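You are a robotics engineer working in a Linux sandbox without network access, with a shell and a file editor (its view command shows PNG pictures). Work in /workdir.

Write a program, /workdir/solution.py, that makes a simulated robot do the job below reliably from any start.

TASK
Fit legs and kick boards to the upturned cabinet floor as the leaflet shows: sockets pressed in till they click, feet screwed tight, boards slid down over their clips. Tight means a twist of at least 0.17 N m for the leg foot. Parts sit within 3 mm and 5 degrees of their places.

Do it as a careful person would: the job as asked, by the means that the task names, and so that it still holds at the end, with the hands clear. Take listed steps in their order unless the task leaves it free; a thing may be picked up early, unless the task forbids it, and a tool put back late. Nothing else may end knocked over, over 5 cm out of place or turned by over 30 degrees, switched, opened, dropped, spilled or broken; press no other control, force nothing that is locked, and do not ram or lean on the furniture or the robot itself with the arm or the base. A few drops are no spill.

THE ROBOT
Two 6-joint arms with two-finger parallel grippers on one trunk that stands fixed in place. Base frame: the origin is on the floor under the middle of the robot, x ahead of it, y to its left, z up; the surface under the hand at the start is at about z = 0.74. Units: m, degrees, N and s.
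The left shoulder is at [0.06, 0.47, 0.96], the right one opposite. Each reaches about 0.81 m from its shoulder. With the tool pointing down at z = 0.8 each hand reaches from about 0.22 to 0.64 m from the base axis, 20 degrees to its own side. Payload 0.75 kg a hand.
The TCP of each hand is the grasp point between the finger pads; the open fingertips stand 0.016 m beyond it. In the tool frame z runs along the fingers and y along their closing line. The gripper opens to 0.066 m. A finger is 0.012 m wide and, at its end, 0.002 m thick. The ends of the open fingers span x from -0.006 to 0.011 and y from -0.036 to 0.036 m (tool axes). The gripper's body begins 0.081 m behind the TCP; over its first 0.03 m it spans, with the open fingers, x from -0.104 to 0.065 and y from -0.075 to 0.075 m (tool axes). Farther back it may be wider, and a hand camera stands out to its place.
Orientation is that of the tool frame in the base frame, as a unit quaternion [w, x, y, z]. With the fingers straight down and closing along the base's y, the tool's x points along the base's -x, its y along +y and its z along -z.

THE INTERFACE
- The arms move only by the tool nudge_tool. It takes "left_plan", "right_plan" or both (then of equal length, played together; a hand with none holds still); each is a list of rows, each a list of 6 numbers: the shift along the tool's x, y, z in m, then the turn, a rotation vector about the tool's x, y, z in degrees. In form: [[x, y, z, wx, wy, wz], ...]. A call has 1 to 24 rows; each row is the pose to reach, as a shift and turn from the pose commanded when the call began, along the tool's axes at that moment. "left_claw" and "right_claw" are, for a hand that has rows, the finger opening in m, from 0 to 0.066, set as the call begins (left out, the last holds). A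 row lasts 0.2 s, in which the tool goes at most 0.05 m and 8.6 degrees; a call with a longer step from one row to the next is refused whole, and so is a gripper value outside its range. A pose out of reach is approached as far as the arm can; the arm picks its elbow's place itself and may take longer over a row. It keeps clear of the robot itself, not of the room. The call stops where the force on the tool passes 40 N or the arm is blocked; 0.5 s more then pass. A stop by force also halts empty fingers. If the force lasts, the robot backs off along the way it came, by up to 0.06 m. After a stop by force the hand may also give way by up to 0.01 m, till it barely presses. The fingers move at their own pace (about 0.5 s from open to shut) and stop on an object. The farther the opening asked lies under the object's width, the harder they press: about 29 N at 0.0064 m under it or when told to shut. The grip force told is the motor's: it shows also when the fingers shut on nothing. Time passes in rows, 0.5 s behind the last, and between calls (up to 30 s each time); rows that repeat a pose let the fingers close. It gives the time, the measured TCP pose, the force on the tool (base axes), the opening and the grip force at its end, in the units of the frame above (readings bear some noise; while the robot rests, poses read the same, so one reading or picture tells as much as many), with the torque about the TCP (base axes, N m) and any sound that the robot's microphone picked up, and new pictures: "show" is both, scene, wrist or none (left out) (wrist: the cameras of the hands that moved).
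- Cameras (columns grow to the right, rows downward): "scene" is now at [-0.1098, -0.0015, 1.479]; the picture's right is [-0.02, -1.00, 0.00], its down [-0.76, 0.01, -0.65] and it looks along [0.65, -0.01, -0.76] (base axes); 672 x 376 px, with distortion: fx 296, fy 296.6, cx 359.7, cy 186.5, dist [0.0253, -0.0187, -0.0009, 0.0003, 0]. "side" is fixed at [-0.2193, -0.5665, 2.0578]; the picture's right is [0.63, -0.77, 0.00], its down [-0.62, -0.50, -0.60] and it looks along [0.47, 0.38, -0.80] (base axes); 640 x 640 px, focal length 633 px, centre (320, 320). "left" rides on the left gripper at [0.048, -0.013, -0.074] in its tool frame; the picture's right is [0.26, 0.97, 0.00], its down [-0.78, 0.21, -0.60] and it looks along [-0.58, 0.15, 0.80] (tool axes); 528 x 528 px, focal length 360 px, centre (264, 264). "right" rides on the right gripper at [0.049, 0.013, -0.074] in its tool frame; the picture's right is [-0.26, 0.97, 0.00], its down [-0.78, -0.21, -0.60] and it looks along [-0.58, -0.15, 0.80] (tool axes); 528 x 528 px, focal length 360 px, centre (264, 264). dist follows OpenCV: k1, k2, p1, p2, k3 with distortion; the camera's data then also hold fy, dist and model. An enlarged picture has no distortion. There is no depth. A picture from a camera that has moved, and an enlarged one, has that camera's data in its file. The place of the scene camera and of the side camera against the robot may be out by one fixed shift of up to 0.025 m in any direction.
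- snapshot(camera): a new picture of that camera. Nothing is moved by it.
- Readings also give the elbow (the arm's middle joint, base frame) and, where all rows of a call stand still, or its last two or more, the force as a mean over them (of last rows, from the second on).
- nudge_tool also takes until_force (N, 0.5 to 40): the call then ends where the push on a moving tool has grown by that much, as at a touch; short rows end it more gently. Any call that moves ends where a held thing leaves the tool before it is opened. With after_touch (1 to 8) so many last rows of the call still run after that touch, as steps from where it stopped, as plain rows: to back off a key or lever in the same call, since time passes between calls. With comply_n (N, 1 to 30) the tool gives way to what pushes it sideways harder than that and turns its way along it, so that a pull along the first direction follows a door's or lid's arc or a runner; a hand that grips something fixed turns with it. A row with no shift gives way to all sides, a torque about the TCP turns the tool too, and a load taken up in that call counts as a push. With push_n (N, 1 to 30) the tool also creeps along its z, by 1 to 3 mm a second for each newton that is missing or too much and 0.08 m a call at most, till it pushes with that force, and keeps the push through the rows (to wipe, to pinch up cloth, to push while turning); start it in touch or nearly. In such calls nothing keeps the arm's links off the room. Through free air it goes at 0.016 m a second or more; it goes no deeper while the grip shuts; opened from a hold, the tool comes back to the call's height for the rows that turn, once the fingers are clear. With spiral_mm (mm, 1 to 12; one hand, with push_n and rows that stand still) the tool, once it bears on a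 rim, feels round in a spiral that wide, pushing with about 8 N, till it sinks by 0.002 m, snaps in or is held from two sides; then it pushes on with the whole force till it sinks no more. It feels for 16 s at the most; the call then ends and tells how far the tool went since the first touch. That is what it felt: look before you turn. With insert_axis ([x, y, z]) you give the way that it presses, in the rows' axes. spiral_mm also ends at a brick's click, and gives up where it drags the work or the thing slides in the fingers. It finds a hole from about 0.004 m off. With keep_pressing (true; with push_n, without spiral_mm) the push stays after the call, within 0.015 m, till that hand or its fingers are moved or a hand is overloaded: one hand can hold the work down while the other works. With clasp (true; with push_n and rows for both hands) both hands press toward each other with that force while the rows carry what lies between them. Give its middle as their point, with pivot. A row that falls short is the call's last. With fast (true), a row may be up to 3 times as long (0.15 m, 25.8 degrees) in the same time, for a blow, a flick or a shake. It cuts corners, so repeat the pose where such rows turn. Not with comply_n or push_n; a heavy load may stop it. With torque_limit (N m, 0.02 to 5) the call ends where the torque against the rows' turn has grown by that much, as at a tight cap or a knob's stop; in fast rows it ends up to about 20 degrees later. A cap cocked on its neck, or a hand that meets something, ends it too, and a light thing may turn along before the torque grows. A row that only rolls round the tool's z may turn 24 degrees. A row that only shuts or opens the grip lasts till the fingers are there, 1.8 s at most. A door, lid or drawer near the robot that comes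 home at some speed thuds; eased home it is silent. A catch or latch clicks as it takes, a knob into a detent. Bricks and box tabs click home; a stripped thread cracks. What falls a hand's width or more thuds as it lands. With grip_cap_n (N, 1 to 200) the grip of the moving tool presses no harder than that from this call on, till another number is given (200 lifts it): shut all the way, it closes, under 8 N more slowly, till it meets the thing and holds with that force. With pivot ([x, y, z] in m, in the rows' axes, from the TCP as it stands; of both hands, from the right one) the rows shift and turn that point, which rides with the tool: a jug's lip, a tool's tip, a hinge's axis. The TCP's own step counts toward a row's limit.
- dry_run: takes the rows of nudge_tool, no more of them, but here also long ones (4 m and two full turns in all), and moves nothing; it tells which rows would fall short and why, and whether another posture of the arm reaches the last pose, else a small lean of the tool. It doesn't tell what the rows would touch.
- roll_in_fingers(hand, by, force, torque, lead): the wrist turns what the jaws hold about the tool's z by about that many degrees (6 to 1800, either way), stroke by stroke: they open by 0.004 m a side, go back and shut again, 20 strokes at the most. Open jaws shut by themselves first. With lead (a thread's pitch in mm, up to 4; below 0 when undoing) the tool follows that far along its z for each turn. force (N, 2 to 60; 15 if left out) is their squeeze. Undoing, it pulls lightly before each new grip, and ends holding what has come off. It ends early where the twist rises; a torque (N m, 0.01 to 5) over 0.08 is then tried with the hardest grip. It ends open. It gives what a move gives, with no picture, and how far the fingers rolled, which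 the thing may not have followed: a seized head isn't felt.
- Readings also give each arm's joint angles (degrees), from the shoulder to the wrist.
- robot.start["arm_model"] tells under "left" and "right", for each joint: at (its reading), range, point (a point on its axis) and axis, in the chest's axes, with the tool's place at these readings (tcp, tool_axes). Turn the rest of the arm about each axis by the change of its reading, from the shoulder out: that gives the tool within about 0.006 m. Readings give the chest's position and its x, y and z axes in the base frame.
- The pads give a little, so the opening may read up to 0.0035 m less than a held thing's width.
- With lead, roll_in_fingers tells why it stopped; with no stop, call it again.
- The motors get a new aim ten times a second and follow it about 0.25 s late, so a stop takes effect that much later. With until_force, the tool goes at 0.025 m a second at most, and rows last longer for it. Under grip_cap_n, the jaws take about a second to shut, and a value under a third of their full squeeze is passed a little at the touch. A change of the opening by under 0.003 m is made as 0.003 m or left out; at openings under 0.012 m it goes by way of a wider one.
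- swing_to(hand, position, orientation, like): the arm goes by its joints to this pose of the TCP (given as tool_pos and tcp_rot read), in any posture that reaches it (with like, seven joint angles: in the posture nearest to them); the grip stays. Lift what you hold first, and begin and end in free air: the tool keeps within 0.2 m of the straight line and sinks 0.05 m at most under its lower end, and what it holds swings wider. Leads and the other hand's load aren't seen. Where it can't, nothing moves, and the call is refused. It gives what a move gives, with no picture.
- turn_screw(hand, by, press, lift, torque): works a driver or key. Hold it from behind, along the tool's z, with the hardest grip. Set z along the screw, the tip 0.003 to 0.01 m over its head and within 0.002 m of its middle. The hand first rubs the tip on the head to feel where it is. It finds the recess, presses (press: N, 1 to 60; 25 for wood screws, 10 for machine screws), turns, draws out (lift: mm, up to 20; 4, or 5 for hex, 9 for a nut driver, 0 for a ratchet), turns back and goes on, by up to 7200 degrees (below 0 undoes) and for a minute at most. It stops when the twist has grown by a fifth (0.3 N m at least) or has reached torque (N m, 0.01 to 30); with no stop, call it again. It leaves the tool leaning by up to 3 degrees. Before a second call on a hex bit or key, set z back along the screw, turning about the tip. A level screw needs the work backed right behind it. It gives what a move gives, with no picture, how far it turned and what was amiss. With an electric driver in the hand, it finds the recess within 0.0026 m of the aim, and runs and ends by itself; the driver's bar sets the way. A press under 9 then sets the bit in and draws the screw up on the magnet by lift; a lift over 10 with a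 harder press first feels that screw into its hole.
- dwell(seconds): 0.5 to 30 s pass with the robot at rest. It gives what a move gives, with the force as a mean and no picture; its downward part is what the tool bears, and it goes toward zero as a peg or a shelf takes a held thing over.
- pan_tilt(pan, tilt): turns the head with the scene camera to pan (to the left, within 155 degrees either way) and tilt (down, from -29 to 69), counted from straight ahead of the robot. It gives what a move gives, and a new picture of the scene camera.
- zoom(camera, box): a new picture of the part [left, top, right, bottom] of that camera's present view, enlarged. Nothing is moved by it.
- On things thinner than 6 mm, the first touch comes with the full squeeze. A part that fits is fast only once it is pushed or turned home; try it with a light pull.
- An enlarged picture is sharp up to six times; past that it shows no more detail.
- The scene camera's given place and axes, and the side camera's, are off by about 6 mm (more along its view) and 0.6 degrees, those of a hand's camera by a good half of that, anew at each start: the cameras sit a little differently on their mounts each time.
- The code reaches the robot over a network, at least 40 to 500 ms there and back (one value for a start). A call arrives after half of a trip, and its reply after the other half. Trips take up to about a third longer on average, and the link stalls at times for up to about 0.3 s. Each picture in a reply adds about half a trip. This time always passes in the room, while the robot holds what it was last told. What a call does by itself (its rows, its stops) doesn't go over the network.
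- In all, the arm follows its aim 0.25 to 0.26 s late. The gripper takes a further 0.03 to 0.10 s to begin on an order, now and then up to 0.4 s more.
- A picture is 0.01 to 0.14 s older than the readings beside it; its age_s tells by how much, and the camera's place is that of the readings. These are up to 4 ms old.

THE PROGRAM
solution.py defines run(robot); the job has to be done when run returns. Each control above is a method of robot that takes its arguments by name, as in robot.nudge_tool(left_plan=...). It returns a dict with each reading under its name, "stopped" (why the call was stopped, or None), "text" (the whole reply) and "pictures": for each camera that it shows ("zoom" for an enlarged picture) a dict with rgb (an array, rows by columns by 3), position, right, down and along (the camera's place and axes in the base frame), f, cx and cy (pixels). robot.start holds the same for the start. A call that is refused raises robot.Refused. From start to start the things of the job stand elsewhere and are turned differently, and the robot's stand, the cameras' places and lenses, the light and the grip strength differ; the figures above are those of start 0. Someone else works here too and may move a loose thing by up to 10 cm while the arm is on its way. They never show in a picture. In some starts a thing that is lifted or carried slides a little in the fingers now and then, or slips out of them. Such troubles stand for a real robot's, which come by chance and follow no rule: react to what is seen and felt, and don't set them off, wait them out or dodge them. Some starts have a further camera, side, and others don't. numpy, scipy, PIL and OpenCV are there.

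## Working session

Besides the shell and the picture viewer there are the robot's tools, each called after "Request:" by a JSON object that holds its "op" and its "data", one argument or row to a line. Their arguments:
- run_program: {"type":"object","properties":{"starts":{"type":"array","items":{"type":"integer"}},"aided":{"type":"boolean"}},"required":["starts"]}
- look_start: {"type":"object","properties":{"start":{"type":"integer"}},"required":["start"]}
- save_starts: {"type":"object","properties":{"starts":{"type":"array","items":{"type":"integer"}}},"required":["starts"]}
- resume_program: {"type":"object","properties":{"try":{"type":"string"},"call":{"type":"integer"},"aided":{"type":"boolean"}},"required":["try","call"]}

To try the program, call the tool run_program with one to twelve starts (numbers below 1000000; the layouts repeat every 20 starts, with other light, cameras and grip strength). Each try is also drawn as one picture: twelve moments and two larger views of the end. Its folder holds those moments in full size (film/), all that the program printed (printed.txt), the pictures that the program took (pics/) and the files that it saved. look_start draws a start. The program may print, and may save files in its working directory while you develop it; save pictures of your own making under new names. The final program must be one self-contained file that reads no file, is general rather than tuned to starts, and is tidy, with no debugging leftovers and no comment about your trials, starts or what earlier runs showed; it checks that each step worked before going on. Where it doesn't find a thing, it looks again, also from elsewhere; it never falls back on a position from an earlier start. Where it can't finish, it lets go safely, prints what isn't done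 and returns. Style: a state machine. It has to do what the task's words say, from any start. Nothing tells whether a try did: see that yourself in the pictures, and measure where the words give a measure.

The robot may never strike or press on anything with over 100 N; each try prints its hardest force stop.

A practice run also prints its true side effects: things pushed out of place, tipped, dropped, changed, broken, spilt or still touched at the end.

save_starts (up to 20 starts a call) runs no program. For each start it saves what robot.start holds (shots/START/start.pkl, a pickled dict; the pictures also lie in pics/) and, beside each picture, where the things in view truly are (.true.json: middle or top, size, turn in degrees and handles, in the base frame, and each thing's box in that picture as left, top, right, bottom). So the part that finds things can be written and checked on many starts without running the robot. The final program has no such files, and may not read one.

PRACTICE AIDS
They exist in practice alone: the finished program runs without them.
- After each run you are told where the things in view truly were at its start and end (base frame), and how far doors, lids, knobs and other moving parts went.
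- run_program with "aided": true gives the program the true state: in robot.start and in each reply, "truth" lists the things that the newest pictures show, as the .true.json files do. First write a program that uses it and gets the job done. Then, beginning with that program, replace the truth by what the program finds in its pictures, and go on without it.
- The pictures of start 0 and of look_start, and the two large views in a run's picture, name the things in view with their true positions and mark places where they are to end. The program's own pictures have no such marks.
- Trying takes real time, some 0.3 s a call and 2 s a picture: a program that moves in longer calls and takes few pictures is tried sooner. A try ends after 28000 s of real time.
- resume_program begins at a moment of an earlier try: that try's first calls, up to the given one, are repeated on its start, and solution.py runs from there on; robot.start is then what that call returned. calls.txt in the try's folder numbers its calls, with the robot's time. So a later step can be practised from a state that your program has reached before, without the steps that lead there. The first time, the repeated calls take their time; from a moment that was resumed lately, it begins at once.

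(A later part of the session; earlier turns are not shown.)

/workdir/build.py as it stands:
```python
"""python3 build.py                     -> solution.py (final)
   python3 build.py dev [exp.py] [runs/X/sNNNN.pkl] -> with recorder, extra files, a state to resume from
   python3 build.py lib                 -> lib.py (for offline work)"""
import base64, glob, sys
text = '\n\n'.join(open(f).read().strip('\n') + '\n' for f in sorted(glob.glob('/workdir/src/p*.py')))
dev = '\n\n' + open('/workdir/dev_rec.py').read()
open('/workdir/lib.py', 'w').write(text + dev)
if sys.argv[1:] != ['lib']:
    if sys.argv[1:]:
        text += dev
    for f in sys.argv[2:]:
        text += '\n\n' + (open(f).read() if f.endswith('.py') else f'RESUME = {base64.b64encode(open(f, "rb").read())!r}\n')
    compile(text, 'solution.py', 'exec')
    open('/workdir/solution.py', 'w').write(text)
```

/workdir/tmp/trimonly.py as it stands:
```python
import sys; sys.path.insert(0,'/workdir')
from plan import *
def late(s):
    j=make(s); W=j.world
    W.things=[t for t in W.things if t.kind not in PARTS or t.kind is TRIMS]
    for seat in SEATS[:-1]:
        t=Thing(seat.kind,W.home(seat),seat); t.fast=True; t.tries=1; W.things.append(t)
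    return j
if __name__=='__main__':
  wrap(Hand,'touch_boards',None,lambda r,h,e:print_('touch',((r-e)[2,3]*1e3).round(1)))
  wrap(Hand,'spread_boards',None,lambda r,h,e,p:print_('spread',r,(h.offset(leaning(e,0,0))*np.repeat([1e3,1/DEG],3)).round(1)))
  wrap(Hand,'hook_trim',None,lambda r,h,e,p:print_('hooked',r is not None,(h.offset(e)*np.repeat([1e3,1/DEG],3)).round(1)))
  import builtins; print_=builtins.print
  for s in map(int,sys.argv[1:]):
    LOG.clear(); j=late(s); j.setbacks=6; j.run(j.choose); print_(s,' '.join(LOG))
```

```bash
cd /workdir && ls && wc -l src/*
```

```text
bore.py
build.py
cal0.py
cal1.py
cal2.py
cal3.py
cal4.py
cal5.py
carve.py
col.py
det.py
dev_rec.py
dims.py
dv.py
ev.sh
exp1.py
exp10.py
exp11.py
exp12.py
exp13.py
exp14.py
exp15.py
exp16.py
exp17.py
exp2.py
exp3.py
exp4.py
exp5.py
exp6.py
exp7.py
exp8.py
exp9.py
explib.py
fixdims.py
ih.py
ih2.py
lg.py
lib.py
par.sh
pics
plan.py
reach.py
rg.sh
runs
shots
show.py
solution.py
src
srv0.py
srv1.py
srv2.py
start0
stiff.py
t1.py
tmp
tol.py
tools.py
tq.py
xlib.py
zb.py
zd.py
   108 src/p1_base.py
   171 src/p2_shapes.py
   255 src/p3_vision.py
   196 src/p4_arm.py
   126 src/p5_calib.py
   493 src/p6_things.py
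   356 src/p7_plan.py
   603 src/p8_skills.py
   247 src/p9_job.py
  2555 total
```

```bash
cd /workdir && python3 build.py lib && time python3 tmp/trimonly.py 18 2>&1 | tail -20
```

```text
touch -5.5
spread True [-4.6 -4.4 -8.   0.  -0.   0. ]
hooked True [ -3.   -3.  -24.5  -0.   -0.   -0. ]
18 co18r60c6 tampr0 reseat-cor5c10.0w21o29 <<All parts are fitted.>>
real	0m25.159s
user	0m32.830s
sys	0m0.832s
```

```bash
cd /workdir && python3 build.py dev && cat dev_rec.py && cat src/p9_job.py
```

```text
import resource as _rs, pickle as _pk, time as _tm, traceback as _tb, base64 as _b64, sys as _sys, builtins as _bi
np.set_printoptions(precision=2, suppress=True, linewidth=170)
KINDS = {k.name: k for k in PARTS + (STRIPS, RACKS, PANELS, CARDS)}
SHAPES = {id(k.shape): k.name for k in KINDS.values()}
RESUME = None
R = None
class Recorder:
    def __init__(s, robot, first=0):
        global R; R = s
        s._r = robot; s.start = robot.start; s.Refused = robot.Refused; s.log = []; s.n = first; s.t0 = _tm.time(); s.out = open('o.txt', 'w'); s.hands = []; s.time = 0; s.spent = 0; s.fits = []; s.stroke = None
    def __getattr__(s, name):
        f = getattr(s._r, name)
        def call(**k):
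            t = _tm.time(); r = f(**k); s.n += 1; s.time = r.get('time_s', s.time); s.spent += _tm.time() - t
            s.log.append(dict(n=s.n, name=name, args=k, reply={a: b for a, b in r.items() if a not in ('pictures', 'text')}, aims=[h.aim for h in s.hands]))
            if r.get('heard') or r.get('stopped'): s.say('   !!', name, r.get('heard'), r.get('stopped'))
            return r
        return call
    def say(s, *a):
        _bi.print(f'[{s.n}]', *a, file=s.out, flush=True)
    def save(s, **more):
        _pk.dump(dict(log=s.log, **more), open('log.pkl', 'wb'))
def mmdeg(T): return pose_step(T) * np.repeat([1e3, 1 / DEG], 3)
def base_diff(a, b): return np.r_[(b[:3, 3] - a[:3, 3]) * 1e3, pose_step(b @ inverse(a))[3:] / DEG]
def extra(r): return [l for l in r['text'].split('\n') if not l.startswith(('left_', 'right_', 'chest', 'head', 'time', 'left joints', 'right joints'))]
def pack_things(things): return [(t.kind.name, t.frame, SEATS.index(t.seat) if t.seat else None, t.score, t.fast) for t in things]
def unpack_things(rows): return [Thing(KINDS[n], f, None if s is None else SEATS[s], **dict(zip(('score', 'fast'), more))) for n, f, s, *more in rows]
def pack(job):
    w = job.world
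    hands = [dict({k: v for k, v in h.__dict__.items() if k not in ('robot', 'world', 'load', 'lens')}, load=w.things.index(h.load) if h.load in w.things else None,
                  lens={k: v for k, v in h.lens.items() if k != 'rgb'}) for h in job.hands]
    v = job.head.whole
    return dict(n=R.n, hands=hands, things=pack_things(w.things), bench=w.bench, head=(job.head.correction, v.frame, v.focal, v.centre),
                seat=SEATS.index(job.routes.seat) if job.routes else None, counts=(job.setbacks, job.fetches, job.searches))
def unpack(d, robot):
    real = Hand.__init__; Hand.__init__ = lambda *a: None
    job = Job(robot); Hand.__init__ = real
    things = unpack_things(d['things']); w = job.world = World(things[0].frame); w.things += things[1:]; w.bench = d['bench']
    for h, s in zip(job.hands, d['hands']):
        h.parked = False; h.wanted = s['aim']
        h.__dict__.update(s); h.robot, h.world, h.load = robot, w, None if s['load'] is None else w.things[s['load']]
        if not h.load: h.hold, h.nose = np.eye(4), PAD
        h.lens = dict(h.lens, rgb=np.zeros((528, 528, 3), np.uint8))
    job.head = Head.__new__(Head); c, f, focal, centre = d['head']; job.head.robot, job.head.correction = robot, c
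    job.head.whole = View(dict(rgb=np.zeros((376, 672, 3), np.uint8), f=focal, cx=centre[0] + .5, cy=centre[1] + .5), f)
    job.routes = None if d['seat'] is None else Routes(w, job.hands, SEATS[d['seat']])
    job.setbacks, job.fetches, job.searches = d.get('counts', (0, 0, 0))
    return job
def pack_view(v):
    return dict(png=cv2.imencode('.png', v.rgb)[1], frame=v.frame, f=v.focal, cx=v.centre[0] + .5, cy=v.centre[1] + .5, **getattr(v, 'meta', {}))
def wrap(owner, name, before=None, after=None):
    real = getattr(owner, name, None)
    if real is None: return
    def call(*a, **k):
        if before: before(*a, **k)
        r = real(*a, **k)
        if after: after(r, *a, **k)
        return r
    setattr(owner, name, call)
def instrument():
    real_locate, real_fit, count = locate, fit_shape, itertools.count()
    R.pending = []
    def record(who, shape, start, r, free, view, others):
        R.pending.append(dict(who=who, kind=SHAPES[id(shape)], start=start, found=r[0], share=r[1], free=free, view=view, others=[(SHAPES[id(s)], f, m) for s, f, m in others]))
    def loc(shape, view, frames, shifts, free, others=(), *a, **k):
        r = real_locate(shape, view, frames, shifts, free, others, *a, **k)
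        record(_sys._getframe(1).f_code.co_name, shape, frames[len(frames) // 2], r, free, view, others); return r
    def fit(shape, frame, view, free=LEVEL, blurs=(1.5, 0.8, 0.5, 0.3), others=(), *a, **k):
        r = real_fit(shape, frame, view, free, blurs, others, *a, **k)
        if _sys._getframe(1).f_code.co_name == 'find_floor': R.floor_share = r[1]
        return r
    globals()['locate'], globals()['fit_shape'] = loc, fit
    def said(*a):
        if a and str(a[0]).startswith('Setback') and not isinstance(_sys.exc_info()[1], Trouble): R.say(_tb.format_exc())
        shares(); R.say('>>>', *a); _bi.print(*a) if not str(a[0]).startswith('Setback') else None
    globals()['print'] = said
    def shares(final=None):
        if not R.pending: return ''
        best = max(R.pending, key=lambda d: d['share'])
        if final is not None: best = min(R.pending, key=lambda d: np.abs(d['found'] - final).sum())
        R.pending = []
        _pk.dump(dict({k: v for k, v in best.items() if k != 'view'}, views=[pack_view(best['view'])]), open(f'f{R.n:04d}_{next(count)}.pkl', 'wb'))
        return f"{best['share']:.2f}"
    def meta(v, h, *a, **k): v.meta = dict(tool=h.tool, gap=h.opening)
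    wrap(Arm, 'look', after=meta)
    def keep_overview(v, *a, **k): _pk.dump(pack_view(v), open(f'ov{R.n:04d}.pkl', 'wb'))
    wrap(Head, 'overview', after=keep_overview)
    def state(job, *a, **k): _pk.dump(pack(job), open(f's{R.n:04d}.pkl', 'wb'))
    def chosen(r, job):
        p = job.pick; clock = f't={R.time:.0f} real={_tm.time() - R.t0:.0f}/{R.spent:.0f} mem={_rs.getrusage(0).ru_maxrss >> 10}'; R.save(last=pack(job))
        if r == job.fetch: R.say(f'== {p.thing.kind.name} #{SEATS.index(job.routes.seat)} {p.arm.side} at', (p.thing.middle * 1e3).round(), f'tilt {tilt_of(p.thing.frame @ p.approach):.0f} cost {p.cost:.1f}', clock)
        else: R.say('==', r.__name__, clock)
    def overdue(job):
        if _tm.time() - R.t0 > REAL_CAP and job.setbacks < MOST_SETBACKS: R.say('>>> OVERDUE'); job.fetches = MOST_FETCHES; job.doubted = None
    wrap(Job, 'choose', state, chosen); wrap(Job, 'deliver', state); wrap(Job, 'choose', overdue)
    def trouble(job):
        if _tm.time() - R.t0 > REAL_CAP: job.setbacks += 6
    wrap(Job, 'recover', trouble)
    def seen0(h, t): R.was = t.frame
    wrap(Hand, 'sight', seen0, lambda r, h, t: R.say('  seen', base_diff(R.was, t.frame).round(1), shares(t.frame)))
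    def hold0(h, *a, **k): R.was = h.hold
    wrap(Hand, 'measure_load', hold0, lambda r, h, *a, **k: R.say('  in hand', base_diff(R.was, h.hold), f'gap {h.opening * 1e3:.1f}', shares(h.load.frame)))
    wrap(Hand, 'measure_guide', None, lambda r, h, g, m: R.say('  guide', g.kind.name, ((apply(r, m[None])[0] - m) * 1e3).round(1), (pose_step(r)[3:] / DEG).round(1), shares()))
    wrap(Hand, 'gauge', None, lambda r, h, t, *a: R.say(f'  gauge {t.kind.name} {r * 1e3:.1f}', shares()))
    wrap(Hand, 'turn_wheel', None, lambda r, h, tools, sq: R.say(f'  wheel n={len(tools)} sq={sq} twist {r:.2f}', (h.offset(tools[0]) * np.repeat([1e3, 1 / DEG], 3)).round(1)))
    wrap(Hand, 'screw', lambda h, f, sweep: R.say(f'  screw #{SEATS.index(f.seat)} {h.side} sweep {len(sweep) * SWEEP_STEP} tilt {tilt_of(sweep[0]):.0f}'))
    wrap(Hand, 'tamp', lambda h, t, tool: (setattr(R, 'entry', tool), R.say(f'  tamp #{SEATS.index(t.seat)} {h.side} tilt {tilt_of(tool):.0f}')))
    wrap(Hand, 'set_down', lambda h, f: (setattr(R, 'entry', None), R.say('  set down at', (f[:3, 3] * 1e3).round())))
    wrap(Hand, 'take', lambda *a: setattr(R, 'entry', None))
    def seat1(r, h, seat): e = R.entry = r[0]; t = e @ inverse(h.hold); R.say('  entry', base_diff(raised(h.world.floor @ seat.frame, seat.depth), e)[[0, 1, 2, 5]], f'tilt {tilt_of(t):.0f}', (h.solve(t) / DEG).round())
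    wrap(Hand, 'probe', lambda h, e, *a, **k: setattr(R, 'entry', e)); wrap(Hand, 'thread_rails', lambda *a: setattr(R, 'entry', None), lambda e, *a: setattr(R, 'entry', e))
    wrap(Hand, 'survey_seat', after=seat1)
    def stroke0(h, tool, heights, way=-1, force=0.0, *a, **k): R.stroke = (R.entry if getattr(R, 'entry', None) is not None else tool, heights[-1], force if h.load or force else -1)
    wrap(Hand, 'stroke', stroke0)
    def sent(r, h, *a, **k):
        if R.stroke:
            tool, height, force = R.stroke
            R.say(f'    to {height * 1e3:.1f} F{force:.0f}:' if force >= 0 else '    free', (h.offset(tool) * np.repeat([1e3, 1 / DEG], 3)).round(1), h.force.round())
        R.stroke = None
    wrap(Arm, 'send', after=sent)
    wrap(Hand, 'park', lambda h: setattr(R, 'entry', None) if not h.parked else None)
    def rev0(f): R.was = list(f.world.things)
    wrap(Finder, 'review', rev0, lambda r, f: r and R.say('  GONE', [(t.kind.name, (t.middle[:2] * 1e3).round().tolist(), round(t.score, 2)) for t in R.was if t not in f.world.things]))
    wrap(Finder, 'complete', rev0, lambda r, f: R.say('  NEW', [(t.kind.name[:6], *(t.middle[:2] * 1e3).round().astype(int).tolist(), round(float(t.score), 2), 'up' if t.kind.upright(t.frame) else 'LYING') for t in f.world.things if t not in R.was and (len(R.was) > 1 or t.score < .5)], 'missing', [k.name for k in PARTS if f.world.missing(k)]))
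    def judged(r, f, t):
        seat = SEATS[16 + (*BOARDS, TRIMS).index(t.kind)]; m = pose(t.kind.shape.middle)
        R.say('  judge', t.kind.name, mmdeg(inverse(f.world.home(seat) @ m) @ t.frame @ m)[[0, 1, 2, 5]].round(1), f'seat {t.seat is not None} fast {t.fast} askew {t.askew}')
        _pk.dump(pack_view(f.view), open(f'z{R.n:04d}.pkl', 'wb'))
        if t.kind is TRIMS and FORCE_SHIFT and not t.tries: t.askew = True
    wrap(Finder, 'judge', None, judged)
    wrap(Hand, 'lower', lambda h, s, e: setattr(R, 'entry', e))
    wrap(Hand, 'settle', lambda h, g: (setattr(R, 'entry', g), R.say('  settle')))
    real_bore = by_bore
    def bore(frame, *a):
        r = real_bore(frame, *a)
        if r is not frame: R.say('  >>> FLIPPED')
        return r
    globals()['by_bore'] = bore
    wrap(Hand, 'touch_boards', lambda h, e: setattr(R, 'entry', leaning(e, 0, 0)), lambda r, h, e: R.say(f'  touch {(r - e)[2, 3] * 1e3:.1f}'))
    wrap(Hand, 'spread_boards', lambda h, e, p: setattr(R, 'entry', leaning(e, 0, 0)), lambda r, h, e, p: (R.say(f'  spread {p} {r}', (h.joints / DEG).round()), _pk.dump(pack_view(h.look()), open(f'h{R.n:04d}.pkl', 'wb'))))
    wrap(Hand, 'hook_trim', None, lambda r, h, e, p: R.say('  hooked', r is not None, (h.offset(e) * np.repeat([1e3, 1 / DEG], 3)).round(1), h.force.round()))
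    wrap(World, 'move_floor', lambda w, f: R.say('  floor', base_diff(w.floor, f)[[0, 1, 5]], f'{R.floor_share:.2f}'))
def begin(robot):
    d = _pk.loads(_b64.b64decode(RESUME)) if RESUME else None
    robot = Recorder(robot, d['n'] if d else 0); instrument()
    job = unpack(d, robot) if d else Job(robot); robot.hands = job.hands
    return robot, job
def resume_state(job):
    hand = next((h for h in job.hands if h.load), None)
    if not hand: return job.choose
    grip = inverse(hand.hold); r = job.routes
    k = np.abs(r.twins[:, None] @ r.grips - grip).sum((2, 3)).min(0).argmin()
    hand.load.origin = hand.load.frame
    job.pick = Pick(0, hand.load, hand, grip, grip, k, hand.width, hand.width + .01)
    return job.deliver
MOST_SETBACKS = 22
FORCE_SHIFT = False
REAL_CAP = 7200
def main(robot, job):
    job.run(resume_state(job) if RESUME else job.calibrate)
def run(robot):
    robot, job = begin(robot)
    try: main(robot, job)
    except Exception: robot.say(_tb.format_exc()); _bi.print(_tb.format_exc()[-300:])
    robot.say(f'END t={robot.time:.0f} real={_tm.time() - robot.t0:.0f}/{robot.spent:.0f}'); robot.save(last=pack(job) if job.world else None)
# ---------------------------------------------------------------- the job

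MOST_SETBACKS = 36
MOST_FETCHES = 90


class Job:
    """The state machine: each state is a method that gives the next one."""

    def __init__(self, robot):
        self.robot = robot
        self.hands = [Hand(robot, "left"), Hand(robot, "right")]
        self.head = self.world = self.pick = self.routes = self.doubted = None
        self.setbacks = self.fetches = self.searches = self.fumbles = 0
        self.urgency = {}

    def run(self, state):
        while state and self.setbacks < MOST_SETBACKS + 10:
            try:
                state = state()
            except (Trouble, self.robot.Refused, ValueError, LookupError) as trouble:
                print(f"Setback: {trouble}.")
                self.setbacks += 1
                state = self.recover
        self.report()

    def report(self):
        done = [thing.seat for thing in self.world.things if thing.fast and thing.misfit <= 1] if self.world else []
        left = collections.Counter(seat.kind.name for seat in SEATS if seat not in done)
        print("Not done: " + ", ".join(f"{count} x {name}" for name, count in left.items()) if left else "All parts are fitted.")

    def clear_for(self, worker=None):
        """Park every hand but the one that is to work."""
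        for hand in self.hands:
            if hand is not worker:
                hand.park()

    def look_at(self, thing):
        """Bring a hand's camera over a thing; give that hand."""
        hand, posture = best_lookout(self.world, self.hands, thing)
        self.clear_for(hand)
        hand.travel(posture, OPEN)
        return hand

    def urgent(self, thing):
        """Whether a loose part lies on the cabinet floor, or will be shut in by what is fitted before it."""
        world = self.world
        key = thing, thing.frame.tobytes(), world.open_seats()[0].kind
        if key not in self.urgency and world.panel.covers(thing.middle[None], 0.13)[0]:
            later, seat = world.foreseen(thing.kind)
            now, then = (Routes(one, self.hands, seat).ease(thing) for one in (world, later))
            self.urgency[key] = now < HOPELESS and (world.on_floor(thing) or then > max(now + 6, 12))
        return self.urgency.get(key, False)

    # States

    def calibrate(self):
        for hand in self.hands:
            hand.swing(hand.rest)
        self.head = Head(self.robot)
        self.world = World(calibrate(self.head, self.hands))
        for hand in self.hands:
            hand.world, hand.parked = self.world, True
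        return self.survey

    def survey(self):
        """Find what is missing with the head's camera."""
        self.clear_for()
        finder = Finder(self.head.overview(self.world.bench, 2, 3), self.world)
        finder.review()
        finder.complete()
        self.world.adopt()
        return self.search if any(map(self.world.missing, PARTS)) and self.searches < 6 else self.choose

    def search(self):
        """Look for what is still missing with the hands' cameras, from new places each time."""
        world = self.world
        self.searches += 1
        for (x, y), hand in itertools.product(((0, 0.08), (0.17, 0.1), (0.1, 0.33), (-0.1, 0.33), (0, 0.52)), self.hands):
            for joints in lookouts(hand, world.floor @ shift(x, y * hand.sign), 3)[self.searches % 3:][:1]:
                if any(map(world.missing, PARTS)):
                    self.clear_for(hand)
                    hand.travel(joints, OPEN)
                    Finder(hand.look(), world).add(PARTS, 0.5, lying=True)
        world.adopt()
        return self.choose

    def confirm(self):
        """Look closely at a part that showed only faintly, and search for it if it is not there."""
        thing = next(thing for thing in self.world.loose(*PARTS) if thing.faint)
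        thing.faint = False
        hand = self.look_at(thing)
        try:
            hand.sight(thing)
        except Trouble:
            return self.search
        return self.choose

    def choose(self):
        """Settle what to do next, and with which hand."""
        world, seats = self.world, self.world.open_seats()
        if self.doubted:
            return self.inspect
        if any(thing.faint for thing in world.loose(*PARTS)):
            return self.confirm
        if world.unfinished():
            return self.fasten
        if not seats or self.fetches >= MOST_FETCHES:
            return self.finish
        urgent = [thing for thing in world.loose(*PARTS) if self.urgent(thing)]
        for thing in (thing for thing in urgent if thing.kind is not seats[0].kind):
            later, seat = world.foreseen(thing.kind)
            self.routes = Routes(later, self.hands, seat)
            self.routes.add_detours([thing], use_floor=False)
            cost, self.pick = self.routes.best_detour(Routes(world, self.hands, seat).picks([thing], (0, *SKEWS)))
            if cost < HOPELESS:
                return self.fetch
        things = world.loose(seats[0].kind)
        for group, seat in itertools.product(([thing for thing in things if thing in urgent], things), seats):
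            if group:
                self.routes = Routes(world, self.hands, seat)
                cost, self.pick = self.routes.best_pick(group)
                if cost < HOPELESS:
                    return self.fetch
        self.setbacks += 4
        if not things:
            world.phantoms, self.searches = [], 0
        for thing in things:
            world.dismiss(thing)
        raise Trouble(f"no {seats[0].kind.name} was found that a hand can fit")

    def fetch(self):
        pick, hand = self.pick, self.pick.arm
        self.fetches += 1
        self.clear_for(hand)
        if not hand.approach(pick):
            return self.choose
        hand.take(pick)
        hand.lift()
        hand.measure_load()
        return self.deliver

    def deliver(self):
        """Fit the load, unless it is not its turn or another grip would do much better."""
        hand, routes, thing = self.pick.arm, self.routes, self.pick.thing
        if routes.world is not self.world or routes.extra[self.pick.index] >= 1:
            return self.put_down
        grip = inverse(hand.hold)
        costs = routes.fitting_costs(hand, grip[None], np.array([hand.width]), [thing])[:, 0]
        if costs.min() > REGRIP + 1 and costs.min() > min(routes.set_down(hand, grip, hand.width, thing)[0], HOPELESS):
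            return self.put_down
        self.doubted = routes.seat
        hand.fit(routes.seat, routes.twins[costs.argmin()])
        if thing.kind not in (SOCKETS, FEET):
            rise = hand.gauge(thing)
            if np.isnan(rise):
                return self.check
            thing.fast = rise < 2 * MM
        self.doubted = None
        return self.check

    def put_down(self):
        """Stand the load on a free spot, or else where it came from."""
        hand = self.pick.arm
        self.fumbles += 1
        if self.fumbles > 3:
            hand.abandon()
        else:
            spot = self.routes.set_down(hand, inverse(hand.hold), hand.width, hand.load)[1]
            hand.set_down(hand.load.origin if spot is None else spot)
        return self.check

    def fasten(self):
        """Screw or push home the part that stands in its seat."""
        world = self.world
        thing = world.unfinished()[0]
        thing.tries += 1
        if thing.kind is SOCKETS and thing.tries % 3 == 0:
            thing.loosen()
            return self.choose
        if thing.askew or thing.kind in BOARDS:
            self.routes = Routes(world, self.hands, thing.seat)
            self.pick = self.routes.best_shift(thing)
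            return self.adjust
        hand, how = (best_sweep if thing.kind is FEET else best_push)(world, self.hands, thing)
        self.clear_for(hand)
        self.doubted = thing.seat
        (hand.screw if thing.kind is FEET else hand.tamp)(thing, how)
        thing.frame, thing.fast, self.doubted = world.home(thing.seat), True, None
        return self.check

    def adjust(self):
        """Move a fitted board or trim within its play."""
        hand, thing = self.pick.arm, self.pick.thing
        self.clear_for(hand)
        hand.reseat(self.pick)
        if hand.gauge(thing) > 2 * MM:
            raise Trouble(f"the {thing.kind.name} is not home")
        thing.fast = True
        return self.check

    def inspect(self):
        """Look closely at a seat where something went wrong: is a part in it, and if not, are its guides there?"""
        world, seat, self.doubted = self.world, self.doubted, None
        part = next((thing for thing in world.things if thing.seat is seat), Thing(seat.kind, world.berth(seat), seat))
        elsewhere = part not in world.things and self.pick.thing in world.loose(seat.kind) and not self.pick.thing.covers(part.middle[None])[0]
        for thing in [part] * (not elsewhere) + [guide for guide in world.guides(seat) if guide.kind in (POSTS, *BOARDS)]:
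            rise = self.look_at(thing).gauge(thing, 0.3 if thing in world.things else 0.56)
            if np.isnan(rise):
                world.things = [other for other in world.things if other is not thing]
            elif thing is part:
                world.things = [other for other in world.things if other is not part and (other.seat or other.kind is not part.kind)]
                world.things.append(part)
                part.fast = rise < 2 * MM and part.kind not in (SOCKETS, FEET)
                break
        return self.check

    def check(self):
        """See where the cabinet floor lies now, and whether the loose things are still in their places."""
        world, self.fumbles = self.world, 0
        self.clear_for()
        finder = Finder(self.head.overview(world.bench, 1, 2), world)
        finder.find_floor()
        for thing in world.all(*BOARDS, TRIMS):
            if thing.fast or thing.seat and thing.kind in BOARDS:
                Finder(self.head.look(thing.corners, 0.02), world).judge(thing)
        changed = finder.review() or any(map(world.missing, PARTS))
        return self.finish if self.setbacks >= MOST_SETBACKS else self.survey if changed else self.choose

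    def recover(self):
        """Get the working hand free, and remember the pose in which things went wrong."""
        if not self.world:
            return self.calibrate if self.setbacks < 4 else None
        for hand in (hand for hand in self.hands if not hand.parked):
            self.world.failures.append((hand, hand.tool_at(hand.wanted)))
            hand.withdraw()
        if any(hand.load for hand in self.hands):
            return self.put_down
        return self.finish if self.setbacks >= MOST_SETBACKS else self.check

    def finish(self):
        self.clear_for()


def run(robot):
    job = Job(robot)
    job.run(job.calibrate)
```

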